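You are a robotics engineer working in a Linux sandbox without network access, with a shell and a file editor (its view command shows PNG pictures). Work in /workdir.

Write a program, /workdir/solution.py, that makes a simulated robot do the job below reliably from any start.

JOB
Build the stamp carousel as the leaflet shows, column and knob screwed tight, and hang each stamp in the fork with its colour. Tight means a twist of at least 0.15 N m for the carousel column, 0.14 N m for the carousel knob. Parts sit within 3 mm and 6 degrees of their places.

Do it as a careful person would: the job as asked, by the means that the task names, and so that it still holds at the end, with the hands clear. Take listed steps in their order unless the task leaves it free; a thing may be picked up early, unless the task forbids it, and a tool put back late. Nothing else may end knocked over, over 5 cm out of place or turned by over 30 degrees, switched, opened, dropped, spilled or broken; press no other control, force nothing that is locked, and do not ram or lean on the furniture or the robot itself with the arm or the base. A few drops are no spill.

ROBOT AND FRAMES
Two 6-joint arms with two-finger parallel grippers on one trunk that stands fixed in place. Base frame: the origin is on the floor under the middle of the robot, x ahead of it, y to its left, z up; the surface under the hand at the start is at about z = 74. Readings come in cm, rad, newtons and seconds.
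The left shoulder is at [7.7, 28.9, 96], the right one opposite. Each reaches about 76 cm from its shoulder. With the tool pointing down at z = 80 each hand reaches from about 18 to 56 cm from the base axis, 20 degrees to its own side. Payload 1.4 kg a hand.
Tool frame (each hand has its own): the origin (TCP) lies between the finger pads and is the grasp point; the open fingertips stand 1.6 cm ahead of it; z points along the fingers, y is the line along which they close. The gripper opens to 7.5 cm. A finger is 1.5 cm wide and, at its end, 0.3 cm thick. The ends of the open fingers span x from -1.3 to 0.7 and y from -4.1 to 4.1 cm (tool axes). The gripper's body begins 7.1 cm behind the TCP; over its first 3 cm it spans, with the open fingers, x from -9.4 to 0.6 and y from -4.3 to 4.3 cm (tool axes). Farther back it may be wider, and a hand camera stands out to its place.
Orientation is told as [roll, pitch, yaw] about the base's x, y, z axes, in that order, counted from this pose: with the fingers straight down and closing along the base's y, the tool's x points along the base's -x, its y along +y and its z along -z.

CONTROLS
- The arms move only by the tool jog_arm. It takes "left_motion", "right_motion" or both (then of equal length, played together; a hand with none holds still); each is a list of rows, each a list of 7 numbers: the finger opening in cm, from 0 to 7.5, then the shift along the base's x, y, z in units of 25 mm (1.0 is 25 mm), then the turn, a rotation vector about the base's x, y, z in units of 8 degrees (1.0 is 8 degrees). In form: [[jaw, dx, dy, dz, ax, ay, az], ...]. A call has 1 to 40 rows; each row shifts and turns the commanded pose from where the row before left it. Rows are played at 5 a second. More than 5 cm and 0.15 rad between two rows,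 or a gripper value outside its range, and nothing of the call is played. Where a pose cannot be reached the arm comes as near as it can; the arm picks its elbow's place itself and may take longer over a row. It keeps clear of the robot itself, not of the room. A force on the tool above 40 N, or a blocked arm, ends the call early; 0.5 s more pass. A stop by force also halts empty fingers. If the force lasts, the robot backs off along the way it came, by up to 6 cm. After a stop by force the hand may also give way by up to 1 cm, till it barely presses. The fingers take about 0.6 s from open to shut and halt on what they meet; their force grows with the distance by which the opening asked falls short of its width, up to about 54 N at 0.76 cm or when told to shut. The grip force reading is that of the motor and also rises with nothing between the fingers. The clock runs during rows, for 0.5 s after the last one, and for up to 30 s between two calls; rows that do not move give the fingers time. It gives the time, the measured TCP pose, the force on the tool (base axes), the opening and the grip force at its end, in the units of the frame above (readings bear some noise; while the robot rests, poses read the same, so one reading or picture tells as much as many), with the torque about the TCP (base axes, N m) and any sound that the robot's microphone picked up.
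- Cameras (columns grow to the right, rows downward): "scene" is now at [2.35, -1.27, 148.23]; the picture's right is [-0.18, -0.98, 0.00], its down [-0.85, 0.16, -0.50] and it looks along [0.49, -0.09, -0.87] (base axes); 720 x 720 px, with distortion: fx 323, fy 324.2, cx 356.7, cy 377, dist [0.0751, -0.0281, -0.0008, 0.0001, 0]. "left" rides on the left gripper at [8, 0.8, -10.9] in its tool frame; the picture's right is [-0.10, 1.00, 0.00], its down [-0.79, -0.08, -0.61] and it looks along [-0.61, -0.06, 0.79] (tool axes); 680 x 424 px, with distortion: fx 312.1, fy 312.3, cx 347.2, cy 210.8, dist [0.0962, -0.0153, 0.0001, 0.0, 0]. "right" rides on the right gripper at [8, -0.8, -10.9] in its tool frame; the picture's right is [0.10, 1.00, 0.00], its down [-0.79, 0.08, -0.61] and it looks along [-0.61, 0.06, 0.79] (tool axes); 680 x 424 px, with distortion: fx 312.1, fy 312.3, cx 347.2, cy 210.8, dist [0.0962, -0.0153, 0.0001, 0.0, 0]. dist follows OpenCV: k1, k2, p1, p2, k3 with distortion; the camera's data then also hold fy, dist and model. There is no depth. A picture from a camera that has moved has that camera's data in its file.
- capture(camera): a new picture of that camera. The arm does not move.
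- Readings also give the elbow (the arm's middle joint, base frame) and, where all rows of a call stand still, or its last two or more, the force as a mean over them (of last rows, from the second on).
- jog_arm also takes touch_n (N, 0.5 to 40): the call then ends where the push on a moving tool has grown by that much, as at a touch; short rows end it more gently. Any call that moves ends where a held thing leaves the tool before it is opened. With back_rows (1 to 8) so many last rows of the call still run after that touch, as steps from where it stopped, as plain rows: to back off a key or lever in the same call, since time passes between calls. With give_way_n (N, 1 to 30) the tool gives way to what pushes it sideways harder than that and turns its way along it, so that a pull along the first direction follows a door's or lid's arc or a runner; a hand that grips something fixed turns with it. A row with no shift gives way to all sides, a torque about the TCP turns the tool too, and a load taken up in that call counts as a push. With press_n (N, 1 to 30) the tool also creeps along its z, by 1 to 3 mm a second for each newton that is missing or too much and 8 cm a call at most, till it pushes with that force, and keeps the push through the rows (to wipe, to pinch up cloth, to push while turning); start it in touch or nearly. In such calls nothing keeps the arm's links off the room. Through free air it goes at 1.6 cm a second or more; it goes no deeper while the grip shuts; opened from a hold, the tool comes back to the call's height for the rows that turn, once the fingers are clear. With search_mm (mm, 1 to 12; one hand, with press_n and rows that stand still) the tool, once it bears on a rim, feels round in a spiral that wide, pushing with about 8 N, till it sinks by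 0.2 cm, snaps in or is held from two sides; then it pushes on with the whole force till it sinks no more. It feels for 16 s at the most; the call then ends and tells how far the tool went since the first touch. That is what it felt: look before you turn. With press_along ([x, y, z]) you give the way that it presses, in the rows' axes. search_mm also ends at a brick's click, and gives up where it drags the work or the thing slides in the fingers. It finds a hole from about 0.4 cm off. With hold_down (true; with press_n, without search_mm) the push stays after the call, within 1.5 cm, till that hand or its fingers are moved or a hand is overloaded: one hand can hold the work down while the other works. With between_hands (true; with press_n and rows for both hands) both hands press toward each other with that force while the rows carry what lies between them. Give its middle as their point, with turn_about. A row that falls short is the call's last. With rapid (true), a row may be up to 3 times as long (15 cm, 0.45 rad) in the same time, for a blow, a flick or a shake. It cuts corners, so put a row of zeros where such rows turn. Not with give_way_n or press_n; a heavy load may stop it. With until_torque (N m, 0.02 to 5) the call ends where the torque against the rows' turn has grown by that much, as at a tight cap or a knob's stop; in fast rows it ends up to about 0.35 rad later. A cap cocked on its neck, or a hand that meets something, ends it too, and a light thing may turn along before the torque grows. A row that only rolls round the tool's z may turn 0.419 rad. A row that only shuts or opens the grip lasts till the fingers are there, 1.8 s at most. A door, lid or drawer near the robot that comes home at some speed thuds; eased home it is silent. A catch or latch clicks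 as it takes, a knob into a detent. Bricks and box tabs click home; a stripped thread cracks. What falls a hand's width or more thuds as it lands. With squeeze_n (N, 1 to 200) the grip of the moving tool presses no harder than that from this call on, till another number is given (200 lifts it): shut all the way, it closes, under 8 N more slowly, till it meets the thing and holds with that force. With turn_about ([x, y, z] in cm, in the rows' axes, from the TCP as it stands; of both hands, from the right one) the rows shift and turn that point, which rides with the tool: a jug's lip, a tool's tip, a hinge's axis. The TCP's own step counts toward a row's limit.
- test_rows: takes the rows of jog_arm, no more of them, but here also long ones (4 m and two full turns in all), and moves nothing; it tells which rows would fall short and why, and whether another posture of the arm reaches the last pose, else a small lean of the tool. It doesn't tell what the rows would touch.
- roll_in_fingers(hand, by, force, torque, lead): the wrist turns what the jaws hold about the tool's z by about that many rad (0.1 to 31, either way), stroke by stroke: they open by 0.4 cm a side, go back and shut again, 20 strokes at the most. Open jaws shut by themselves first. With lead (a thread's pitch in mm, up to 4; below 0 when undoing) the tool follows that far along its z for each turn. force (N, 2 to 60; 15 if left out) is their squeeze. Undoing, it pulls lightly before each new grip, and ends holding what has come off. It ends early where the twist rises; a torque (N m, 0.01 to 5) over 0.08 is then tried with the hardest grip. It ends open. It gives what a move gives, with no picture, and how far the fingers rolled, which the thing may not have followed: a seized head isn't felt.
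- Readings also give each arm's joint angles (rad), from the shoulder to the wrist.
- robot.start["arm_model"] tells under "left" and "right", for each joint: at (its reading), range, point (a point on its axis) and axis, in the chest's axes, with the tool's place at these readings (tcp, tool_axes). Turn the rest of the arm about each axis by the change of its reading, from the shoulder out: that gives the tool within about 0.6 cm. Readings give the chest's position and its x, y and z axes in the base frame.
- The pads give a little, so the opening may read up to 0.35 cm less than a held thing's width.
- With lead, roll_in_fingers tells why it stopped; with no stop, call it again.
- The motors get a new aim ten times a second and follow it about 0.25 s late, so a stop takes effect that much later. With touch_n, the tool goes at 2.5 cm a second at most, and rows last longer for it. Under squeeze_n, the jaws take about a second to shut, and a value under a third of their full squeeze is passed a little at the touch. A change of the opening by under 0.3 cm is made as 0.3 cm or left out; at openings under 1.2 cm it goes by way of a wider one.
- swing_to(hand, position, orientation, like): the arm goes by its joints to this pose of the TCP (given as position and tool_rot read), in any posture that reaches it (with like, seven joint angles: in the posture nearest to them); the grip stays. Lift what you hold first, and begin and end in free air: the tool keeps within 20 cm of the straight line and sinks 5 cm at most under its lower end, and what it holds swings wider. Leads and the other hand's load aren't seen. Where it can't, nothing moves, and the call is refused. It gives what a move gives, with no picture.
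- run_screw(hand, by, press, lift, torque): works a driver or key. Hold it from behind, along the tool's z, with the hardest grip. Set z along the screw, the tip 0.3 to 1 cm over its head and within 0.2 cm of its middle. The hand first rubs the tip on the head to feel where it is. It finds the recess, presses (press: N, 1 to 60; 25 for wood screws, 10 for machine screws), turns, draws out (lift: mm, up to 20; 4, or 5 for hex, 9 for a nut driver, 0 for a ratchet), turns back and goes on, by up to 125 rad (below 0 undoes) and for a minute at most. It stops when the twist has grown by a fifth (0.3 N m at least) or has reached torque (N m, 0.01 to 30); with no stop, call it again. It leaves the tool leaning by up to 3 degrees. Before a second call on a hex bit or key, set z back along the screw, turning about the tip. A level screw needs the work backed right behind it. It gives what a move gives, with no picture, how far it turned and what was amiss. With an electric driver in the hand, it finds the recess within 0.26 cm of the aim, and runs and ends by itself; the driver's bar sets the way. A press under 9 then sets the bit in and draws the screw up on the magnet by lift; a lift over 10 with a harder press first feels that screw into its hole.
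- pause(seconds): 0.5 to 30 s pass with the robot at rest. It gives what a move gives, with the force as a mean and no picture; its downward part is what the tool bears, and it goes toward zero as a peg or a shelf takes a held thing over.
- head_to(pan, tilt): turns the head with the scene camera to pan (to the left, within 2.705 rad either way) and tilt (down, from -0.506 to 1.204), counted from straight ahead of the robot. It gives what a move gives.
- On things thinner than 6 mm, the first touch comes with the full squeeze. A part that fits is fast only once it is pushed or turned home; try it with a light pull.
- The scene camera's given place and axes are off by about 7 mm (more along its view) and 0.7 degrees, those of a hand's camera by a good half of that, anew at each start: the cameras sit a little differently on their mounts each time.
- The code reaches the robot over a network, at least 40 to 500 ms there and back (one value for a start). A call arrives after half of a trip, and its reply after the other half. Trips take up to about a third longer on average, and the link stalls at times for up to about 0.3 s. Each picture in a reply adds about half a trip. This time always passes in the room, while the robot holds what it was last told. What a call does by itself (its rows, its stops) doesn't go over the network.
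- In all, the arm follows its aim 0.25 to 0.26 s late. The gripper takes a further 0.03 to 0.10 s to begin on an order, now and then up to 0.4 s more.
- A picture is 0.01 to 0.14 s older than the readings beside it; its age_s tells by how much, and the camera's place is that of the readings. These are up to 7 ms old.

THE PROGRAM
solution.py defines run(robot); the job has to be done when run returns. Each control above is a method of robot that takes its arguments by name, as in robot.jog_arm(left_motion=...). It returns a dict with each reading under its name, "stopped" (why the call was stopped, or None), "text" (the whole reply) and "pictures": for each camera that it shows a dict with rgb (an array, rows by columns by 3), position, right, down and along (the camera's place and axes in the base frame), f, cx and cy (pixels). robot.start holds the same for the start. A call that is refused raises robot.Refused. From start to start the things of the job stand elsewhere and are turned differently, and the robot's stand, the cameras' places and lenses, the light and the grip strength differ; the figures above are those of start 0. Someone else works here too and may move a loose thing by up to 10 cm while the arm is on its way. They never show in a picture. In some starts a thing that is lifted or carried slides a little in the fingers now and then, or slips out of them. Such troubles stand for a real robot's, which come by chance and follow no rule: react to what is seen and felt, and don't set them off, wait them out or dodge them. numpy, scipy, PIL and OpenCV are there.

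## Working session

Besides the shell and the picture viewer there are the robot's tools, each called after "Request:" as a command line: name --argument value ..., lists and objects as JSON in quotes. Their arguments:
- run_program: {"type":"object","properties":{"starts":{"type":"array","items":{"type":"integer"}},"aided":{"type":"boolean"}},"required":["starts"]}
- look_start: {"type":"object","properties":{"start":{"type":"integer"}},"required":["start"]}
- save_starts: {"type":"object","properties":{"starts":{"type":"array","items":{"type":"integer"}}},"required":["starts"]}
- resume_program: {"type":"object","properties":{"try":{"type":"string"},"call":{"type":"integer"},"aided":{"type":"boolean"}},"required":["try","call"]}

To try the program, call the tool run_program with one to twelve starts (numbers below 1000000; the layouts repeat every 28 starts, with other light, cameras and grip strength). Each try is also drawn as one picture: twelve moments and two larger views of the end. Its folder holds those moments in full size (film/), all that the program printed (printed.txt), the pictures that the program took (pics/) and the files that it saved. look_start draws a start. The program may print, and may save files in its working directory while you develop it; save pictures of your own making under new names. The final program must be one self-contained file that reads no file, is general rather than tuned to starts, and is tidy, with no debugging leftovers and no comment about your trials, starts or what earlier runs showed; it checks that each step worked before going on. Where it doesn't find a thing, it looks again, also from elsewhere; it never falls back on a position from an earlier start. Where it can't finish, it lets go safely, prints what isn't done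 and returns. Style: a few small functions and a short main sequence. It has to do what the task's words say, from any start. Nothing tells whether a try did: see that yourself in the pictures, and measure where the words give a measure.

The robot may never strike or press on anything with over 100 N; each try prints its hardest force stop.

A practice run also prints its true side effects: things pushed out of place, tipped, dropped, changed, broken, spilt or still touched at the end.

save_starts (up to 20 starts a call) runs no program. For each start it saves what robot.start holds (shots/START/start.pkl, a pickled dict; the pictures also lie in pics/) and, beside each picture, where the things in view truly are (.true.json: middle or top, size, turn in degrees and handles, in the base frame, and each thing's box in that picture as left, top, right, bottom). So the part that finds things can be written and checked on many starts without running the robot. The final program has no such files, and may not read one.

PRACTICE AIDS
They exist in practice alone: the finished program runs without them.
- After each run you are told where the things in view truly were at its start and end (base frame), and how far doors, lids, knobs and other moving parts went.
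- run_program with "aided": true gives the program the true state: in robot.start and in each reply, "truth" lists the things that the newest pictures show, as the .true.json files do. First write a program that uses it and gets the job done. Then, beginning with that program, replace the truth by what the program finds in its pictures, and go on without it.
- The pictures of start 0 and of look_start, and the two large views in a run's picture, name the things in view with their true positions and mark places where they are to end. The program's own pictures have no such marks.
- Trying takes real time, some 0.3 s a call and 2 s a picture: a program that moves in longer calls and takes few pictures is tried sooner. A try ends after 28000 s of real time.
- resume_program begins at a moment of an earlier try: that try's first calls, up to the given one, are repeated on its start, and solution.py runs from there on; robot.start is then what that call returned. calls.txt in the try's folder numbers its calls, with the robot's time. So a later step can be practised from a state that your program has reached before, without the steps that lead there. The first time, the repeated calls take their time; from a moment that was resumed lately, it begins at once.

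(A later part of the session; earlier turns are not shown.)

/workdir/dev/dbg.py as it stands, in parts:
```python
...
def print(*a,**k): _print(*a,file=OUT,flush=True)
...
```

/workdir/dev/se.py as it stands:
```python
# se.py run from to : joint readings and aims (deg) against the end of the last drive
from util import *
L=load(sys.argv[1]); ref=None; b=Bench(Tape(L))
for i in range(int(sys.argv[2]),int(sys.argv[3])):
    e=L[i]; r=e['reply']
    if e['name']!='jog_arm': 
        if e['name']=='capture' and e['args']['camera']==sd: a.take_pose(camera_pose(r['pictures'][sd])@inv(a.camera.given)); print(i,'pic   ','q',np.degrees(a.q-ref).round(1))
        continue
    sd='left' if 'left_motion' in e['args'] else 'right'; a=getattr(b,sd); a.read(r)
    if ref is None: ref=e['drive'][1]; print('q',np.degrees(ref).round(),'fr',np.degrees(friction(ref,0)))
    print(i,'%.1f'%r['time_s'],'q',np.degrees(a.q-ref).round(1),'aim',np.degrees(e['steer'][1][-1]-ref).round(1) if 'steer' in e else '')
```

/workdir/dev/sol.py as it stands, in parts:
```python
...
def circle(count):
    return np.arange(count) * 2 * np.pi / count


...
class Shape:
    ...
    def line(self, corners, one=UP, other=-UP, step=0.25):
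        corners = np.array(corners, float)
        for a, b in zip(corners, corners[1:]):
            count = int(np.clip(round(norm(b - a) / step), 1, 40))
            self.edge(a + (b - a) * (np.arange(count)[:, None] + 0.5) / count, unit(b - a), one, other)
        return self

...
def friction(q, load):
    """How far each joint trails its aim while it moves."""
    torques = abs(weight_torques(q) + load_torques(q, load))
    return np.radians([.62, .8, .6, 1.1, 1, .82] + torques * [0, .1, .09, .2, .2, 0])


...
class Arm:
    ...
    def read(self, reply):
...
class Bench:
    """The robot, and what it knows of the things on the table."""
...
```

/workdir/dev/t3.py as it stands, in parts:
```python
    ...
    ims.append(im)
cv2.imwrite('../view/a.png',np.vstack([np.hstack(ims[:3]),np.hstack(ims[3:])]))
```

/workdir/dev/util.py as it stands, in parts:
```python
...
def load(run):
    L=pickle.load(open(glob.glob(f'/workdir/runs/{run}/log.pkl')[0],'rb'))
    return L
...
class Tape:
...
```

Request:
run_program --starts '[3,8,9,21,22,23,24,25,5,18,10,0]' --aided true

```text
start 3: the program ran to its end; ended at 367 s after 200 calls; force stops 0; side effects: none; picture: runs/025_start3/film.png
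truly, at the start (base frame, cm): carousel foot middle [51.0, 1.0, 76.3], turned -90.0 degrees; brass collar middle [54.5, -40.6, 74.6], turned 147.0 degrees; brass collar middle [43.9, -16.2, 75.2], turned 121.0 degrees; red handled stamp middle [43.8, 35.0, 77.8], turned 85.0 degrees; orange handled stamp middle [42.6, -21.7, 77.8], turned 170.0 degrees; yellow handled stamp middle [50.0, 34.1, 77.8], turned -19.0 degrees; green handled stamp middle [28.8, 19.7, 77.2], turned 70.0 degrees; teal handled stamp middle [54.5, 36.9, 77.8], turned 5.0 degrees; blue handled stamp middle [65.3, -30.9, 75.3], turned -35.0 degrees; purple handled stamp middle [46.4, -27.7, 77.8], turned 105.0 degrees; pink handled stamp middle [56.8, -34.8, 77.8], turned 88.0 degrees; carousel wheel middle [51.0, 18.0, 76.5], turned -90.0 degrees; carousel column middle [47.0, -10.5, 81.4], turned -90.0 degrees; carousel knob middle [48.3, -21.3, 75.6], turned -27.0 degrees; stamp board middle [51.0, 1.0, 75.2], turned -90.0 degrees
truly, at the end (base frame, cm): carousel foot middle [32.7, -5.7, 75.7], turned -115.0 degrees; brass collar middle [54.5, -40.6, 74.6], turned 147.0 degrees; brass collar middle [43.9, -16.2, 75.2], turned 121.0 degrees; red handled stamp middle [43.8, 35.0, 77.8], turned 85.0 degrees; orange handled stamp middle [42.6, -21.7, 77.8], turned 170.0 degrees; yellow handled stamp middle [50.0, 34.1, 77.8], turned -19.0 degrees; green handled stamp middle [28.8, 19.7, 77.2], turned 70.0 degrees; teal handled stamp middle [54.5, 36.9, 77.8], turned 5.0 degrees; blue handled stamp middle [65.3, -30.9, 75.3], turned -35.0 degrees; purple handled stamp middle [46.4, -27.7, 77.8], turned 105.0 degrees; pink handled stamp middle [56.8, -34.8, 77.8], turned 88.0 degrees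; carousel wheel middle [51.0, 18.0, 76.5], turned -90.0 degrees; carousel column middle [32.7, -5.7, 83.2], turned -80.0 degrees; carousel knob middle [48.3, -21.3, 75.6], turned -27.0 degrees
68 column the fingers missed it
94 column the fingers missed it
119 column the fingers missed it
143 column the fingers missed it
168 column the fingers missed it
192 column the fingers missed it

start 8: the program ran to its end; ended at 448 s after 227 calls; force stops 0; side effects: none; picture: runs/025_start8/film.png
truly, at the start (base frame, cm): carousel foot middle [51.0, 11.0, 76.3], turned -90.0 degrees; brass collar middle [59.5, -16.1, 75.2], turned 54.0 degrees; brass collar middle [46.4, -5.4, 75.2], turned -156.0 degrees; red handled stamp middle [34.8, 32.5, 77.2], turned -77.0 degrees; orange handled stamp middle [46.2, -12.9, 77.8], turned -4.0 degrees; yellow handled stamp middle [53.0, 40.5, 77.8], turned -90.0 degrees; green handled stamp middle [44.1, 44.5, 77.8], turned -35.0 degrees; teal handled stamp middle [54.5, 48.2, 77.8], turned -133.0 degrees; blue handled stamp middle [61.6, -28.1, 77.4], turned -22.0 degrees; purple handled stamp middle [46.5, -22.0, 77.8], turned -90.0 degrees; pink handled stamp middle [53.0, -24.9, 77.8], turned -33.0 degrees; carousel wheel middle [51.0, 28.0, 76.5], turned -90.0 degrees; carousel column middle [47.0, -0.5, 81.4], turned -90.0 degrees; carousel knob middle [58.0, -8.5, 75.6], turned -169.0 degrees; stamp board middle [51.0, 11.0, 75.2], turned -90.0 degrees
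truly, at the end (base frame, cm): carousel foot middle [32.2, -4.6, 75.7], turned -117.0 degrees; brass collar middle [59.5, -16.1, 75.2], turned 54.0 degrees; brass collar middle [46.4, -5.4, 75.2], turned -156.0 degrees; red handled stamp middle [34.8, 32.5, 77.2], turned -77.0 degrees; orange handled stamp middle [46.2, -12.9, 77.8], turned -4.0 degrees; yellow handled stamp middle [53.0, 40.5, 77.8], turned -90.0 degrees; green handled stamp middle [44.1, 44.5, 77.8], turned -35.0 degrees; teal handled stamp middle [54.5, 48.2, 77.8], turned -133.0 degrees; blue handled stamp middle [61.6, -28.1, 77.4], turned -22.0 degrees; purple handled stamp middle [46.5, -22.0, 77.8], turned -90.0 degrees; pink handled stamp middle [53.0, -24.9, 77.8], turned -33.0 degrees; carousel wheel middle [51.0, 28.0, 76.5], turned -90.0 degrees; carousel column middle [32.2, -4.6, 83.2], turned 72.0 degrees; carousel knob middle [58.0, -8.5, 75.6], turned -169.0 degrees; stamp board middle [51.0, 11.0, 75.2], turned -90.0 degrees
91 column the fingers missed it
115 column the fingers missed it
139 column the fingers missed it
166 column the fingers missed it
192 column the fingers missed it
219 column the fingers missed it

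start 9: the program ran to its end; ended at 100 s after 70 calls; force stops 0; side effects: none; picture: runs/025_start9/film.png
truly, at the start (base frame, cm): carousel foot middle [51.0, 1.0, 76.3], turned -90.0 degrees; brass collar middle [54.0, -22.5, 75.2], turned -24.0 degrees; brass collar middle [45.7, -20.2, 75.2], turned 19.0 degrees; red handled stamp middle [37.3, 21.9, 77.2], turned -45.0 degrees; orange handled stamp middle [46.5, -25.5, 77.8], turned -90.0 degrees; yellow handled stamp middle [48.2, 35.5, 77.8], turned -89.0 degrees; green handled stamp middle [43.0, 30.4, 77.8], turned -54.0 degrees; teal handled stamp middle [53.0, 36.0, 77.8], turned -90.0 degrees; blue handled stamp middle [63.4, -22.8, 77.2], turned 15.0 degrees; purple handled stamp middle [43.9, -31.3, 77.8], turned -46.0 degrees; pink handled stamp middle [58.2, -40.9, 77.2], turned -79.0 degrees; carousel wheel middle [51.0, 18.0, 76.5], turned -90.0 degrees; carousel column middle [47.0, -10.5, 81.4], turned -90.0 degrees; carousel knob middle [47.6, -42.0, 75.0], turned -109.0 degrees; stamp board middle [51.0, 1.0, 75.2], turned -90.0 degrees
truly, at the end (base frame, cm): carousel foot middle [29.6, -12.6, 75.7], turned -114.0 degrees; brass collar middle [45.7, -20.2, 75.2], turned 19.0 degrees; red handled stamp middle [37.3, 21.9, 77.2], turned -45.0 degrees; orange handled stamp middle [46.5, -25.5, 77.8], turned -90.0 degrees; teal handled stamp middle [53.0, 36.0, 77.8], turned -90.0 degrees; purple handled stamp middle [43.9, -31.3, 77.8], turned -46.0 degrees; pink handled stamp middle [58.2, -40.9, 77.2], turned -79.0 degrees; carousel wheel middle [51.0, 18.0, 76.5], turned -90.0 degrees; carousel column middle [33.7, 2.7, 75.3], turned -32.0 degrees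; stamp board middle [51.0, 1.0, 75.2], turned -90.0 degrees
48 column the arm can't get there

start 21: the program ran to its end; ended at 372 s after 198 calls; force stops 0; side effects: none; picture: runs/025_start21/film.png
truly, at the start (base frame, cm): carousel foot middle [51.0, -4.0, 76.3], turned -90.0 degrees; brass collar middle [54.6, -18.1, 75.2], turned 166.0 degrees; brass collar middle [43.2, -29.0, 75.2], turned -95.0 degrees; red handled stamp middle [42.7, 32.9, 77.8], turned -55.0 degrees; orange handled stamp middle [47.0, -33.7, 77.8], turned 126.0 degrees; yellow handled stamp middle [53.0, 25.5, 77.8], turned -90.0 degrees; green handled stamp middle [36.4, 17.5, 77.2], turned 64.0 degrees; teal handled stamp middle [53.0, 31.0, 77.8], turned -90.0 degrees; blue handled stamp middle [55.2, -28.1, 77.8], turned 89.0 degrees; purple handled stamp middle [46.4, -39.8, 77.8], turned 148.0 degrees; pink handled stamp middle [58.9, -23.2, 77.8], turned 66.0 degrees; carousel wheel middle [51.0, 13.0, 76.5], turned -90.0 degrees; carousel column middle [47.0, -15.5, 81.4], turned -90.0 degrees; carousel knob middle [60.2, -42.1, 75.5], turned 166.0 degrees; stamp board middle [51.0, -4.0, 75.2], turned -90.0 degrees
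truly, at the end (base frame, cm): carousel foot middle [33.2, -5.6, 75.7], turned -72.0 degrees; brass collar middle [54.6, -18.1, 75.2], turned 166.0 degrees; brass collar middle [43.2, -29.0, 75.2], turned -95.0 degrees; red handled stamp middle [42.7, 32.9, 77.8], turned -55.0 degrees; orange handled stamp middle [47.0, -33.7, 77.8], turned 126.0 degrees; yellow handled stamp middle [53.0, 25.5, 77.8], turned -90.0 degrees; green handled stamp middle [36.4, 17.5, 77.2], turned 64.0 degrees; teal handled stamp middle [53.0, 31.0, 77.8], turned -90.0 degrees; blue handled stamp middle [55.2, -28.1, 77.8], turned 89.0 degrees; purple handled stamp middle [46.4, -39.8, 77.8], turned 148.0 degrees; pink handled stamp middle [58.9, -23.2, 77.8], turned 66.0 degrees; carousel wheel middle [51.0, 13.0, 76.5], turned -90.0 degrees; carousel column middle [33.2, -5.6, 83.3], turned 61.0 degrees; carousel knob middle [60.2, -42.1, 75.5], turned 166.0 degrees
40 column stopped in row 5 (right hand): the held thing left the tool;
89 column the fingers missed it
114 column the fingers missed it
140 column the fingers missed it
165 column the fingers missed it
190 column the fingers missed it

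start 22: the program ran to its end; ended at 411 s after 204 calls; force stops 0; side effects: none; picture: runs/025_start22/film.png
truly, at the start (base frame, cm): carousel foot middle [56.0, 1.1, 76.3], turned -90.0 degrees; brass collar middle [64.3, -17.8, 75.2], turned 140.0 degrees; brass collar middle [51.0, -20.6, 75.2], turned 164.0 degrees; red handled stamp middle [34.2, 22.6, 77.2], turned 148.0 degrees; orange handled stamp middle [47.1, -31.2, 77.8], turned 108.0 degrees; yellow handled stamp middle [52.0, 38.3, 77.8], turned 98.0 degrees; green handled stamp middle [28.8, 29.9, 77.2], turned 60.0 degrees; teal handled stamp middle [56.7, 31.5, 77.8], turned 24.0 degrees; blue handled stamp middle [54.3, -15.3, 77.8], turned 142.0 degrees; purple handled stamp middle [51.5, -31.9, 77.8], turned -90.0 degrees; pink handled stamp middle [54.5, -26.0, 77.8], turned 4.0 degrees; carousel wheel middle [56.0, 18.1, 76.5], turned -90.0 degrees; carousel column middle [52.0, -10.4, 81.4], turned -90.0 degrees; carousel knob middle [64.4, -33.1, 75.6], turned -111.0 degrees; stamp board middle [56.0, 1.1, 75.2], turned -90.0 degrees
truly, at the end (base frame, cm): carousel foot middle [33.0, -6.1, 75.7], turned -121.0 degrees; brass collar middle [64.3, -17.8, 75.2], turned 140.0 degrees; brass collar middle [51.0, -20.6, 75.2], turned 164.0 degrees; red handled stamp middle [34.2, 22.6, 77.2], turned 148.0 degrees; orange handled stamp middle [47.1, -31.2, 77.8], turned 108.0 degrees; yellow handled stamp middle [52.0, 38.3, 77.8], turned 98.0 degrees; green handled stamp middle [28.8, 29.9, 77.2], turned 60.0 degrees; teal handled stamp middle [56.7, 31.5, 77.8], turned 24.0 degrees; blue handled stamp middle [54.3, -15.3, 77.8], turned 142.0 degrees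; purple handled stamp middle [51.5, -31.9, 77.8], turned -90.0 degrees; pink handled stamp middle [54.5, -26.0, 77.8], turned 4.0 degrees; carousel wheel middle [56.0, 18.1, 76.5], turned -90.0 degrees; carousel column middle [33.0, -6.1, 83.2], turned -115.0 degrees; carousel knob middle [64.4, -33.1, 75.6], turned -111.0 degrees
68 column the fingers missed it
94 column the fingers missed it
118 column the fingers missed it
142 column the fingers missed it
170 column the fingers missed it
196 column the fingers missed it

start 23: the program ran to its end; ended at 399 s after 210 calls; force stops 0; side effects: none; picture: runs/025_start23/film.png
truly, at the start (base frame, cm): carousel foot middle [51.0, -4.0, 76.3], turned -90.0 degrees; brass collar middle [59.7, -35.2, 75.2], turned 30.0 degrees; brass collar middle [44.4, -23.5, 75.2], turned -103.0 degrees; red handled stamp middle [35.2, 11.2, 77.2], turned -122.0 degrees; orange handled stamp middle [42.7, -30.6, 77.8], turned -140.0 degrees; green handled stamp middle [42.5, 30.5, 77.8], turned 163.0 degrees; teal handled stamp middle [54.8, 29.1, 77.8], turned 100.0 degrees; blue handled stamp middle [50.9, -47.2, 77.2], turned -4.0 degrees; purple handled stamp middle [46.5, -37.0, 77.8], turned -90.0 degrees; pink handled stamp middle [52.1, -31.6, 77.8], turned 39.0 degrees; carousel wheel middle [51.0, 13.0, 76.5], turned -90.0 degrees; carousel column middle [47.0, -15.5, 81.4], turned -90.0 degrees; carousel knob middle [52.6, -16.4, 75.6], turned -25.0 degrees; stamp board middle [51.0, -4.0, 75.2], turned -90.0 degrees
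truly, at the end (base frame, cm): carousel foot middle [32.6, -7.4, 75.7], turned -73.0 degrees; brass collar middle [59.7, -35.2, 75.2], turned 30.0 degrees; brass collar middle [44.4, -23.5, 75.2], turned -103.0 degrees; red handled stamp middle [35.2, 11.2, 77.2], turned -122.0 degrees; orange handled stamp middle [42.7, -30.6, 77.8], turned -140.0 degrees; yellow handled stamp middle [53.8, 24.7, 77.8], turned 84.0 degrees; green handled stamp middle [42.5, 30.5, 77.8], turned 163.0 degrees; teal handled stamp middle [54.8, 29.1, 77.8], turned 100.0 degrees; blue handled stamp middle [50.9, -47.2, 77.2], turned -4.0 degrees; purple handled stamp middle [46.5, -37.0, 77.8], turned -90.0 degrees; pink handled stamp middle [52.1, -31.6, 77.8], turned 39.0 degrees; carousel wheel middle [51.0, 13.0, 76.5], turned -90.0 degrees; carousel column middle [32.6, -7.4, 83.2], turned -77.0 degrees; carousel knob middle [52.6, -16.4, 75.6], turned -25.0 degrees
78 column the fingers missed it
103 column the fingers missed it
128 column the fingers missed it
153 column the fingers missed it
177 column the fingers missed it
202 column the fingers missed it

start 24: the program ran to its end; ended at 401 s after 209 calls; force stops 0; side effects: none; picture: runs/025_start24/film.png
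truly, at the start (base frame, cm): carousel foot middle [51.0, -4.0, 76.3], turned -90.0 degrees; brass collar middle [62.6, -39.0, 74.6], turned 168.0 degrees; brass collar middle [43.4, -26.3, 75.2], turned 99.0 degrees; red handled stamp middle [43.2, 29.8, 77.8], turned 129.0 degrees; orange handled stamp middle [44.1, -31.2, 77.8], turned 111.0 degrees; yellow handled stamp middle [53.0, 25.5, 77.8], turned -90.0 degrees; green handled stamp middle [31.8, 15.8, 77.2], turned 82.0 degrees; teal handled stamp middle [54.5, 35.5, 77.5], turned -37.0 degrees; blue handled stamp middle [49.0, -26.1, 77.8], turned -57.0 degrees; purple handled stamp middle [46.6, -38.2, 77.8], turned -145.0 degrees; pink handled stamp middle [59.1, -13.8, 77.8], turned -38.0 degrees; carousel wheel middle [51.0, 13.0, 76.5], turned -90.0 degrees; carousel column middle [47.0, -15.5, 81.4], turned -90.0 degrees; carousel knob middle [58.4, -23.7, 75.6], turned -19.0 degrees; stamp board middle [51.0, -4.0, 75.2], turned -90.0 degrees
truly, at the end (base frame, cm): carousel foot middle [31.9, -7.2, 75.7], turned -59.0 degrees; brass collar middle [62.6, -39.0, 74.6], turned 168.0 degrees; brass collar middle [43.4, -26.3, 75.2], turned 99.0 degrees; red handled stamp middle [43.2, 29.8, 77.8], turned 129.0 degrees; orange handled stamp middle [44.1, -31.2, 77.8], turned 111.0 degrees; yellow handled stamp middle [53.0, 25.5, 77.8], turned -90.0 degrees; green handled stamp middle [31.8, 15.8, 77.2], turned 82.0 degrees; teal handled stamp middle [54.5, 35.5, 77.5], turned -37.0 degrees; blue handled stamp middle [49.0, -26.1, 77.8], turned -57.0 degrees; purple handled stamp middle [46.6, -38.2, 77.8], turned -145.0 degrees; pink handled stamp middle [59.1, -13.8, 77.8], turned -38.0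 degrees; carousel wheel middle [51.0, 13.0, 76.5], turned -90.0 degrees; carousel column middle [31.9, -7.2, 83.2], turned 50.0 degrees; carousel knob middle [58.4, -23.7, 75.6], turned -19.0 degrees
73 column the fingers missed it
97 column the fingers missed it
126 column the fingers missed it
151 column the fingers missed it
176 column the fingers missed it
201 column the fingers missed it

start 25: the program ran to its end; ended at 414 s after 207 calls; force stops 0; side effects: none; picture: runs/025_start25/film.png
truly, at the start (base frame, cm): carousel foot middle [51.0, -4.0, 76.3], turned -90.0 degrees; brass collar middle [55.1, -26.5, 75.2], turned -87.0 degrees; brass collar middle [42.4, -22.4, 75.2], turned -178.0 degrees; red handled stamp middle [30.3, 30.4, 77.2], turned -149.0 degrees; orange handled stamp middle [46.5, -30.5, 77.8], turned -90.0 degrees; yellow handled stamp middle [34.8, 10.5, 77.2], turned -66.0 degrees; green handled stamp middle [46.2, 30.8, 77.8], turned 132.0 degrees; blue handled stamp middle [53.9, -46.9, 77.2], turned -34.0 degrees; purple handled stamp middle [46.5, -37.0, 77.8], turned -90.0 degrees; pink handled stamp middle [52.0, -13.4, 77.8], turned 77.0 degrees; carousel wheel middle [51.0, 13.0, 76.5], turned -90.0 degrees; carousel column middle [47.0, -15.5, 81.4], turned -90.0 degrees; carousel knob middle [64.6, -30.9, 75.0], turned 39.0 degrees; stamp board middle [51.0, -4.0, 75.2], turned -90.0 degrees
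truly, at the end (base frame, cm): carousel foot middle [32.3, -5.8, 75.7], turned -71.0 degrees; brass collar middle [55.1, -26.5, 75.2], turned -87.0 degrees; brass collar middle [42.4, -22.4, 75.2], turned -178.0 degrees; red handled stamp middle [30.3, 30.4, 77.2], turned -149.0 degrees; orange handled stamp middle [46.5, -30.5, 77.8], turned -90.0 degrees; yellow handled stamp middle [34.8, 10.5, 77.2], turned -66.0 degrees; green handled stamp middle [46.2, 30.8, 77.8], turned 132.0 degrees; teal handled stamp middle [55.0, 24.7, 77.8], turned 71.0 degrees; blue handled stamp middle [53.9, -46.9, 77.2], turned -34.0 degrees; purple handled stamp middle [46.5, -37.0, 77.8], turned -90.0 degrees; pink handled stamp middle [52.0, -13.4, 77.8], turned 77.0 degrees; carousel wheel middle [51.0, 13.0, 76.5], turned -90.0 degrees; carousel column middle [32.3, -5.8, 83.2], turned 39.0 degrees; carousel knob middle [64.6, -30.9, 75.0], turned 39.0 degrees
72 column the fingers missed it
97 column the fingers missed it
123 column the fingers missed it
149 column the fingers missed it
173 column the fingers missed it
199 column the fingers missed it

start 5: the program ran to its end; ended at 491 s after 228 calls; force stops 0; side effects: none; picture: runs/025_start5/film.png
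truly, at the start (base frame, cm): carousel foot middle [51.0, 1.0, 76.3], turned -90.0 degrees; brass collar middle [54.2, -22.1, 75.2], turned 35.0 degrees; brass collar middle [43.4, -19.6, 75.2], turned -83.0 degrees; red handled stamp middle [46.4, 33.5, 77.8], turned -52.0 degrees; orange handled stamp middle [43.5, -23.5, 77.8], turned 0.0 degrees; yellow handled stamp middle [53.0, 30.5, 77.8], turned -90.0 degrees; green handled stamp middle [33.6, 17.9, 77.2], turned 127.0 degrees; teal handled stamp middle [52.6, 37.7, 77.8], turned -177.0 degrees; blue handled stamp middle [56.6, -38.1, 77.6], turned -40.0 degrees; purple handled stamp middle [46.4, -35.4, 77.8], turned -179.0 degrees; pink handled stamp middle [50.9, -41.4, 77.2], turned -157.0 degrees; carousel wheel middle [51.0, 18.0, 76.5], turned -90.0 degrees; carousel column middle [47.0, -10.5, 81.4], turned -90.0 degrees; carousel knob middle [60.9, -16.7, 75.4], turned 149.0 degrees; stamp board middle [51.0, 1.0, 75.2], turned -90.0 degrees; stamp carousel leaflet middle [72.1, 9.4, 87.3], turned -89.0 degrees
truly, at the end (base frame, cm): carousel foot middle [32.9, -6.1, 75.7], turned -107.0 degrees; brass collar middle [54.2, -22.1, 75.2], turned 35.0 degrees; brass collar middle [43.4, -19.6, 75.2], turned -83.0 degrees; red handled stamp middle [46.4, 33.5, 77.8], turned -52.0 degrees; orange handled stamp middle [43.5, -23.5, 77.8], turned 0.0 degrees; yellow handled stamp middle [53.0, 30.5, 77.8], turned -90.0 degrees; green handled stamp middle [33.6, 17.9, 77.2], turned 127.0 degrees; teal handled stamp middle [52.6, 37.7, 77.8], turned -177.0 degrees; blue handled stamp middle [56.6, -38.1, 77.6], turned -40.0 degrees; purple handled stamp middle [46.4, -35.4, 77.8], turned -179.0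 degrees; pink handled stamp middle [50.9, -41.4, 77.2], turned -157.0 degrees; carousel wheel middle [51.0, 18.0, 76.5], turned -90.0 degrees; carousel column middle [32.9, -6.1, 83.2], turned 176.0 degrees; carousel knob middle [60.9, -16.7, 75.4], turned 149.0 degrees
80 column the fingers missed it
105 column the fingers missed it
131 column the fingers missed it
159 column the fingers missed it
196 column the fingers missed it
220 column the fingers missed it

start 18: the program ran to its end; ended at 491 s after 233 calls; force stops 0; side effects: none; picture: runs/025_start18/film.png
truly, at the start (base frame, cm): carousel foot middle [56.0, -4.0, 76.3], turned -90.0 degrees; brass collar middle [64.3, -26.6, 75.2], turned -162.0 degrees; brass collar middle [51.7, -24.7, 75.2], turned -165.0 degrees; red handled stamp middle [38.6, 21.8, 77.2], turned -178.0 degrees; orange handled stamp middle [47.3, -22.0, 77.8], turned 110.0 degrees; yellow handled stamp middle [55.0, 26.5, 77.8], turned 159.0 degrees; green handled stamp middle [43.8, 28.4, 77.2], turned 157.0 degrees; teal handled stamp middle [58.0, 36.1, 77.4], turned -158.0 degrees; blue handled stamp middle [52.6, -30.6, 77.8], turned -163.0 degrees; purple handled stamp middle [51.5, -37.0, 77.8], turned -90.0 degrees; pink handled stamp middle [58.6, -24.4, 77.8], turned 40.0 degrees; carousel wheel middle [56.0, 13.0, 76.5], turned -90.0 degrees; carousel column middle [52.0, -15.5, 81.4], turned -90.0 degrees; carousel knob middle [60.4, -39.2, 75.6], turned -9.0 degrees; stamp board middle [56.0, -4.0, 75.2], turned -90.0 degrees
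truly, at the end (base frame, cm): carousel foot middle [32.9, -6.7, 75.7], turned -59.0 degrees; brass collar middle [64.3, -26.6, 75.2], turned -162.0 degrees; brass collar middle [51.7, -24.7, 75.2], turned -165.0 degrees; red handled stamp middle [38.6, 21.8, 77.2], turned -178.0 degrees; orange handled stamp middle [47.3, -22.0, 77.8], turned 110.0 degrees; yellow handled stamp middle [55.0, 26.5, 77.8], turned 159.0 degrees; green handled stamp middle [43.8, 28.4, 77.2], turned 157.0 degrees; teal handled stamp middle [58.0, 36.1, 77.4], turned -158.0 degrees; blue handled stamp middle [52.6, -30.6, 77.8], turned -163.0 degrees; purple handled stamp middle [51.5, -37.0, 77.8], turned -90.0 degrees; pink handled stamp middle [58.6, -24.4, 77.8], turned 40.0 degrees; carousel wheel middle [56.0, 13.0, 76.5], turned -90.0 degrees; carousel column middle [32.9, -6.7, 83.1], turned 138.0 degrees; carousel knob middle [60.4, -39.2, 75.6], turned -9.0 degrees
23 foot the fingers missed it
82 column the fingers missed it
107 column the fingers missed it
131 column the fingers missed it
155 column the fingers missed it
200 column the fingers missed it
225 column the fingers missed it

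start 10: the program ran to its end; ended at 452 s after 214 calls; force stops 0; side effects: none; picture: runs/025_start10/film.png
truly, at the start (base frame, cm): carousel foot middle [56.0, -4.0, 76.3], turned -90.0 degrees; brass collar middle [60.2, -46.3, 74.6], turned -49.0 degrees; brass collar middle [48.2, -26.2, 75.2], turned -69.0 degrees; red handled stamp middle [41.5, 25.1, 75.3], turned -65.0 degrees; orange handled stamp middle [51.4, -20.8, 77.8], turned 97.0 degrees; yellow handled stamp middle [58.9, 25.3, 77.8], turned -86.0 degrees; green handled stamp middle [51.5, 25.5, 77.8], turned -90.0 degrees; teal handled stamp middle [58.0, 31.0, 77.8], turned -90.0 degrees; blue handled stamp middle [71.1, -17.7, 75.3], turned -168.0 degrees; purple handled stamp middle [51.5, -37.0, 77.8], turned -90.0 degrees; pink handled stamp middle [55.4, -31.8, 77.8], turned -157.0 degrees; carousel wheel middle [56.0, 13.0, 76.5], turned -90.0 degrees; carousel column middle [52.0, -15.5, 81.4], turned -90.0 degrees; carousel knob middle [68.2, -30.6, 75.0], turned -100.0 degrees
truly, at the end (base frame, cm): carousel foot middle [33.9, -6.5, 75.7], turned -57.0 degrees; brass collar middle [60.2, -46.3, 74.6], turned -49.0 degrees; brass collar middle [48.2, -26.2, 75.2], turned -69.0 degrees; red handled stamp middle [41.5, 25.1, 75.3], turned -65.0 degrees; orange handled stamp middle [51.4, -20.8, 77.8], turned 97.0 degrees; yellow handled stamp middle [58.9, 25.3, 77.8], turned -86.0 degrees; green handled stamp middle [51.5, 25.5, 77.8], turned -90.0 degrees; teal handled stamp middle [58.0, 31.0, 77.8], turned -90.0 degrees; blue handled stamp middle [71.1, -17.7, 75.3], turned -168.0 degrees; purple handled stamp middle [51.5, -37.0, 77.8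], turned -90.0 degrees; pink handled stamp middle [55.4, -31.8, 77.8], turned -157.0 degrees; carousel wheel middle [56.0, 13.0, 76.5], turned -90.0 degrees; carousel column middle [33.9, -6.5, 83.2], turned 73.0 degrees; carousel knob middle [68.2, -30.6, 75.0], turned -100.0 degrees
72 column the fingers missed it
98 column the fingers missed it
125 column the fingers missed it
151 column the fingers missed it
179 column the fingers missed it
206 column the fingers missed it

start 0: the program ran to its end; ended at 428 s after 204 calls; force stops 0; side effects: none; picture: runs/025_start0/film.png
truly, at the start (base frame, cm): carousel foot middle [51.0, -9.0, 76.3], turned -90.0 degrees; brass collar middle [58.2, -30.6, 75.2], turned 89.0 degrees; brass collar middle [43.0, -31.2, 75.2], turned -101.0 degrees; red handled stamp middle [29.8, 23.0, 77.2], turned 101.0 degrees; orange handled stamp middle [46.5, -35.5, 77.8], turned -90.0 degrees; yellow handled stamp middle [53.9, 27.2, 77.8], turned -16.0 degrees; green handled stamp middle [46.5, 20.5, 77.8], turned -90.0 degrees; teal handled stamp middle [48.6, 25.1, 77.8], turned -5.0 degrees; blue handled stamp middle [59.8, -43.7, 77.8], turned 57.0 degrees; purple handled stamp middle [42.2, -42.0, 77.8], turned 134.0 degrees; pink handled stamp middle [65.0, -39.9, 77.2], turned 7.0 degrees; carousel wheel middle [51.0, 8.0, 76.5], turned -90.0 degrees; carousel column middle [47.0, -20.5, 81.4], turned -90.0 degrees; carousel knob middle [55.3, -21.8, 75.6], turned 11.0 degrees; stamp board middle [51.0, -9.0, 75.2], turned -90.0 degrees
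truly, at the end (base frame, cm): carousel foot middle [32.6, -6.2, 75.7], turned -59.0 degrees; brass collar middle [58.2, -30.6, 75.2], turned 89.0 degrees; brass collar middle [43.0, -31.2, 75.2], turned -100.0 degrees; red handled stamp middle [29.8, 23.0, 77.2], turned 101.0 degrees; orange handled stamp middle [46.5, -35.5, 77.8], turned -90.0 degrees; yellow handled stamp middle [53.9, 27.2, 77.8], turned -16.0 degrees; green handled stamp middle [46.5, 20.5, 77.8], turned -90.0 degrees; teal handled stamp middle [48.6, 25.1, 77.8], turned -5.0 degrees; blue handled stamp middle [59.8, -43.7, 77.8], turned 57.0 degrees; purple handled stamp middle [42.2, -42.0, 77.8], turned 135.0 degrees; pink handled stamp middle [65.0, -39.9, 77.2], turned 7.0 degrees; carousel wheel middle [51.0, 8.0, 76.5], turned -90.0 degrees; carousel column middle [32.6, -6.2, 83.2], turned -18.0 degrees; carousel knob middle [55.3, -21.8, 75.6], turned 11.0 degrees; stamp board middle [51.0, -9.0, 75.2], turned -90.0 degrees
66 column the fingers missed it
92 column the fingers missed it
116 column the fingers missed it
143 column the fingers missed it
169 column the fingers missed it
196 column the fingers missed it
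```

```bash
cd /workdir/dev; python3 lg.py 025_start0 62 69 column | cut -c1-150; echo; python3 lg.py 025_start9 26 72 column,foot | cut -c1-190; tail -12 ../runs/025_start9/say.txt | cut -c1-200
```

```text
62 141s r 35 32.8,-6.3,84.7 g4.8 F0,0,0 T-0.05   
63 LOOK r colu:.74/.9 |col [32.6,-6.2,83.4] t0 e[.19,-.18,.07] t0
64 LOOK l colu:.86/.4 |col [32.6,-6.2,83.4] t0 e[.2,-.2,.11] t0
65 143s r 1 32.6,-6.1,84.7 g4.8 F3,2,0 T0.06   
66 144s r 2 32.6,-6.1,84.7 g3.2 F1,0,0 T0.03   
67 145s r 1 32.5,-6.2,84.6 g2.5 F-1,-1,0 T0.03   
68 146s r 2 32.5,-6.2,84.6 g5.0 F0,0,1 T0.00   

26 LOOK l foot:.85/.8 colu:.95/.6 |col [47.0,-10.5,81.4] t0 e[-.21,.44,.01] t0 |foo [32.7,-6.4,77.4] t1 e[-.22,.32,.01] t1
27 53s l 9 33.0,-5.3,78.5 g0.7 F-2,3,-4 T-0.02   
28 54s l 2 33.0,-5.2,78.4 g0.7 F-1,2,-1 T0.03   
29 55s l 2 33.0,-5.1,78.4 g3.2 F-1,0,0 T-0.03   
30 57s l 7 31.9,-3.8,82.5 g3.2 F0,1,-1 T-0.03   
31 LOOK l foot:.92/.8 |col [47.0,-10.5,81.4] t0 e[-.2,.39,.01] t0 |foo [33.1,-5.6,75.7] t0 e[-.32,.29,-.0] t0
32 62s l 16 27.5,35.5,97.0 g3.2 F-1,0,0 T0.02   
33 62s l 0 27.5,35.5,97.0 g3.2 F-1,0,0 T0.01   
34 LOOK s foot:.90/1.0 colu:.92/1.0 |col [47.0,-10.5,81.4] t0 e[-.2,.38,.01] t0 |foo [33.1,-5.6,75.7] t0 e[-.31,.31,-.0] t0
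35 67s r 15 46.9,-10.8,86.5 g4.9 F-1,-1,-1 T-0.04   
36 LOOK r foot:.86/.8 colu:.74/1.0 SEAR:column=0 |col [47.0,-10.5,81.4] t0 e[-.2,.39,.01] t0 |foo [33.1,-5.6,75.7] t0 e[-.3,.31,-.0] t0
37 69s r 7 46.9,-11.0,82.0 g4.9 F-2,0,1 T-0.05   
38 LOOK r foot:.01/.7 colu:.66/.9 foot:.86/.7 SEAR:foot=1 |col [47.0,-10.5,81.4] t0 e[-.2,.39,.01] t0 |foo [29.6,-12.6,75.7] t0 e[-.21,.26,.0] t0
39 70s r 1 46.7,-10.9,82.2 g4.9 F-4,-3,1 T0.04   
40 71s r 1 47.0,-10.8,82.7 g4.9 F-3,-3,0 T0.04   
41 72s r 1 46.9,-10.8,82.3 g4.9 F0,0,0 T0.01   
42 73s r 2 46.8,-10.8,82.2 g2.4 F-1,0,0 T0.04   
43 75s r 7 46.8,-10.9,85.4 g2.4 F1,0,-3 T0.00   
44 LOOK r foot:.88/.9 colu:.69/.7 |col [46.9,-10.5,84.5] t0 e[-.14,.37,.18] t0 |foo [29.6,-12.6,75.7] t0 e[-.17,.28,.0] t0
45 78s r 11 32.9,-6.0,87.1 g2.4 F1,1,-4 T0.01   
46 80s l 2 27.6,35.5,97.0 g7.5 F1,0,0 T-0.01   
47 83s l 14 26.6,6.0,91.1 g7.5 F1,1,1 T-0.05   
48 85s r 20 28.3,-5.0,87.5 g2.4 F3,2,-2 T-0.07   
49 LOOK r foot:1.00/.3 colu:.87/.6 |col [28.5,-4.7,86.6] t2 e[-.23,.34,.05] t2 |foo [29.6,-12.6,75.7] t0 e[-.17,.29,.01] t0
50 86s r 5 28.4,-5.0,88.2 g2.4 F1,1,-3 T-0.05   
51 LOOK r foot:1.00/.3 colu:.88/.7 |col [28.6,-4.6,87.2] t3 e[-.21,.29,.19] t3 |foo [29.6,-12.6,75.7] t0 e[-.18,.3,.01] t0
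52 87s r 6 28.4,-5.1,88.2 g2.4 F1,1,-3 T-0.03   
53 LOOK r foot:1.00/.3 colu:.88/.7 |col [28.6,-4.7,87.3] t3 e[-.29,.35,.07] t3 |foo [29.6,-12.6,75.7] t0 e[-.18,.3,.01] t0
54 88s r 6 28.4,-5.1,88.2 g2.4 F2,1,-5 T-0.04   
55 LOOK r foot:1.00/.3 colu:.89/.7 |col [28.6,-4.7,87.3] t3 e[-.29,.35,.08] t3 |foo [29.6,-12.6,75.7] t0 e[-.18,.3,.01] t0
56 89s r 6 28.4,-5.1,88.2 g2.4 F1,2,-4 T0.02   
57 LOOK r foot:1.00/.3 colu:.89/.7 |col [28.6,-4.7,87.3] t3 e[-.29,.36,.09] t3 |foo [29.6,-12.6,75.7] t0 e[-.18,.3,.01] t0
58 90s r 6 28.4,-5.1,88.2 g2.4 F2,1,-4 T-0.02   
59 LOOK r foot:1.00/.3 colu:.88/.7 |col [28.5,-4.7,87.3] t3 e[-.2,.36,.08] t3 |foo [29.6,-12.6,75.7] t0 e[-.18,.3,.01] t0
60 91s r 6 28.4,-5.1,88.2 g2.4 F2,1,-3 T-0.03   
61 LOOK r foot:1.00/.3 colu:.89/.7 |col [28.5,-4.7,87.3] t3 e[-.21,.36,.1] t3 |foo [29.6,-12.6,75.7] t0 e[-.18,.3,.01] t0
62 92s r 6 28.4,-5.0,88.2 g2.4 F2,1,-3 T-0.06   
63 LOOK r foot:1.00/.3 colu:.89/.7 |col [28.5,-4.7,87.3] t3 e[-.21,.37,.1] t3 |foo [29.6,-12.6,75.7] t0 e[-.18,.3,.01] t0
64 93s r 6 28.4,-5.0,88.2 g2.4 F2,2,-4 T-0.01   
65 94s l 1 26.4,6.1,91.0 g7.5 F-1,1,0 T0.00   
66 95s l 2 26.4,6.2,91.0 g5.0 F0,0,1 T0.00   
67 96s l 7 26.5,6.7,91.9 g5.0 F-1,-1,-2 T0.05   
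68 97s r 1 28.3,-5.0,88.3 g2.4 F2,1,-5 T0.01   
69 98s r 2 28.4,-5.0,89.0 g5.0 F0,0,-2 T-0.04   
70 100s r 7 28.6,-5.3,94.9 g5.0 F0,1,0 T-0.08   
Setback with the column: the arm can't get there
[56 89s] > put_away right column
[58 90s] ! put_away right column the arm can't get there
Setback with the column: the arm can't get there
[58 90s] > put_away right column
[60 91s] ! put_away right column the arm can't get there
[60 91s] > put_away right column
[62 92s] ! put_away right column the arm can't get there
[62 92s] > put_away right column
[64 93s] ! put_away right column the arm can't get there
Not in place: column, first collar, wheel, second collar, knob, red stamp, teal stamp, orange stamp, blue stamp, yellow stamp, purple stamp, green stamp, pink stamp
[70 100s] real 200 cpu 25 pics 23
```

```bash
cd /workdir/dev; python3 lg.py 025_start18 15 25 foot | cut -c1-150; python3 se.py 025_start18 18 25;  python3 lg.py 025_start21 36 50 column | cut -c1-150; python3 - <<'E'
from util import *
L=load('025_start9')
for i in (48,50): print(L[i]['reply']['text'].split('head pan, tilt')[-1][:400], L[i]['reply']['text'][:200])
E
```

```text
15 38s r 9 27.4,-36.5,97.0 g7.5 F1,0,0 T0.00   
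16 39s r 0 27.4,-36.5,97.0 g7.5 F1,0,0 T-0.05   
17 LOOK s foot:.81/1.0 |foo [56.0,-4.0,76.3] t0 e[-.23,.51,.0] t0
18 48s r 20 53.6,-4.8,82.8 g3.2 F-1,1,-1 T0.01   
19 LOOK r foot:.88/1.0 |foo [56.0,-4.0,76.3] t0 e[-.24,.5,-.0] t0
20 50s r 7 55.7,-3.6,79.3 g3.2 F3,1,0 T-0.01   
21 LOOK r foot:.87/.9 |foo [56.0,-4.0,76.3] t0 e[-.24,.5,-.0] t0
22 52s r 1 55.5,-3.6,79.0 g3.2 F4,3,0 T-0.07   
23 53s r 2 55.7,-3.6,80.4 g0.0 F-4,-1,1 T0.00   
24 54s r 1 55.7,-3.5,80.5 g0.0 F-1,-1,0 T0.01   
q [ 28.  46. -13.  24.   0.  -0.] fr [0.62 1.99 1.11 1.28 1.   0.82]
18 47.6 q [ 0.2  0.3 -0.4  0.5  0.2 -0.4] aim [0. 0. 0. 0. 0. 0.]
19 pic    q [ 0.2  0.3 -0.5  0.5  0.2 -0.4]
20 50.4 q [ 0.2  8.4 -6.6 -2.5  0.4  0.2] aim [ 0.1  8.  -5.8 -2.6  0.6 -0. ]
21 pic    q [ 0.2  8.4 -6.6 -2.5  0.4  0.2]
22 51.9 q [ 0.2  8.3 -6.  -2.7  0.6 -0.3] aim [ 0.1  6.4 -4.8 -3.8  1.7 -1.2]
23 53.2 q [ 0.1  6.6 -5.6 -2.5  0.9 -0.9] aim [ 0.2  8.3 -6.  -2.7  0.6 -0.3]
24 54.2 q [ 0.2  6.5 -5.6 -2.6  0.8 -0.9] aim [ 0.1  6.6 -5.6 -2.5  0.9 -0.9]
36 LOOK r colu:.59/1.0 SEAR:column=0 |col [47.0,-15.5,81.4] t0 e[-.42,-.67,-.0] t0
37 78s r 7 47.0,-15.4,82.4 g4.9 F2,1,-1 T-0.02   
38 LOOK r colu:.52/.9 |col [47.0,-15.5,81.4] t0 e[-.42,-.67,-.0] t0
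39 80s r 2 47.0,-15.4,82.4 g2.4 F-2,0,0 T0.00   
40 81s r 7 47.3,-15.2,86.4 g0.9 F-2,0,1 T-0.03  stopped in row 5 (right hand): the held thing left the tool; the commanded pose is now the measured on
41 LOOK r colu:.30/.4 |col [47.0,-15.5,81.5] t0 e[-.04,-.28,3.81] t2
42 LOOK r colu:.53/.7 |col [47.0,-15.5,81.5] t0 e[-.41,-.62,.01] t0
43 85s r 6 47.6,-14.9,88.1 g0.9 F1,0,-3 T-0.02   
44 89s r 16 33.5,-42.1,87.7 g0.9 F1,0,-4 T0.01   
45 LOOK r colu:.87/.7 |col [32.9,-41.9,83.1] t0 e[-.85,-.48,.12] t0
46 LOOK r colu:.87/.7 |col [32.9,-41.9,83.1] t0 e[-.84,-.48,.09] t1
47 93s r 10 33.5,-41.8,85.4 g0.9 F1,0,3 T-0.01   
48 94s r 1 33.4,-41.8,85.4 g0.9 F-1,1,0 T0.00   
49 96s r 2 33.4,-41.8,85.4 g4.9 F0,0,0 T-0.02   
: [0.0, 1.051] time_s: 85.0
left_position: [26.19, 6.34, 90.84]
left_tool_rot: [-0.019, -0.719, -1.422]
left_ft_force: [-1.0, 0.5, -0.6]
left_wrist_torque: [-0.12, -0.07, -0.01]
left_finger_gap: 7.44
left_grip_force
: [0.0, 1.051] time_s: 86.0
left_position: [26.41, 6.15, 90.94]
left_tool_rot: [-0.007, -0.728, -1.43]
left_ft_force: [0.0, 0.0, 0.2]
left_wrist_torque: [0.02, 0.01, -0.01]
left_finger_gap: 7.46
left_grip_force: 0.1
```

```bash
cd /workdir/dev; cat > se2.py <<'E'
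from util import *
R=[]
for run in sys.argv[1:]:
    L=load(run); b=Bench(Tape(L)); prev={}; pend={}
    for i,e in enumerate(L):
        r=e['reply']
        if 'left_position' not in r: continue
        for a in b.arms:
            q0=a.q.copy(); a.read(r)
            mine='steer' in e and e['steer'][0]==a.side
            if pend.get(a.side) is not None and not mine: pend[a.side]['q2']=a.q.copy()
            pend[a.side]=None
            if mine and len(e['steer'][1])==1 and 'drive' not in e and norm(e['steer'][1][0]-q0)>.004:
                d=dict(run=run,i=i,q0=q0,aim=e['steer'][1][0],q1=a.q.copy(),gap=a.gap); R.append(d); pend[a.side]=d
pickle.dump(R,open('se2.pkl','wb'))
E
python3 se2.py $(ls ../runs | grep -E '^024_'); cat > t6.py <<'E'
from util import *
R=pickle.load(open('se2.pkl','rb')); ims=[]
for j,lo,hi in ((1,0,1.6),(1,1.6,1.85),(1,1.85,9),(2,0,9),(3,0,9),(0,0,9)):
    im=np.full((400,400,3),255,np.uint8)
    for k in range(-4,5): cv2.line(im,(200+50*k,0),(200+50*k,400),(220,)*3 if k else (0,0,0)); cv2.line(im,(0,200+50*k),(400,200+50*k),(220,)*3 if k else (0,0,0))
    for d in R:
        if lo<np.degrees(friction(d['q0'],0)[j])<=hi:
            x=np.degrees(d['aim']-d['q0'])[j]; y=np.degrees(d['q1']-d['q0'])[j]; p=(int(200+50*x),int(200-50*y)); cv2.circle(im,p,1,(200,0,0),-1)
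            if 'q2' in d: cv2.line(im,p,(p[0],int(200-50*np.degrees(d['q2']-d['q0'])[j])),(0,0,255))
    cv2.putText(im,f'j{j} {lo}-{hi}',(5,15),0,.5,(0,0,0)); ims.append(im)
cv2.imwrite('../view/a.png',np.vstack([np.hstack(ims[:3]),np.hstack(ims[3:])])); print(len(R))
E
python3 t6.py
```

```text
1493
```

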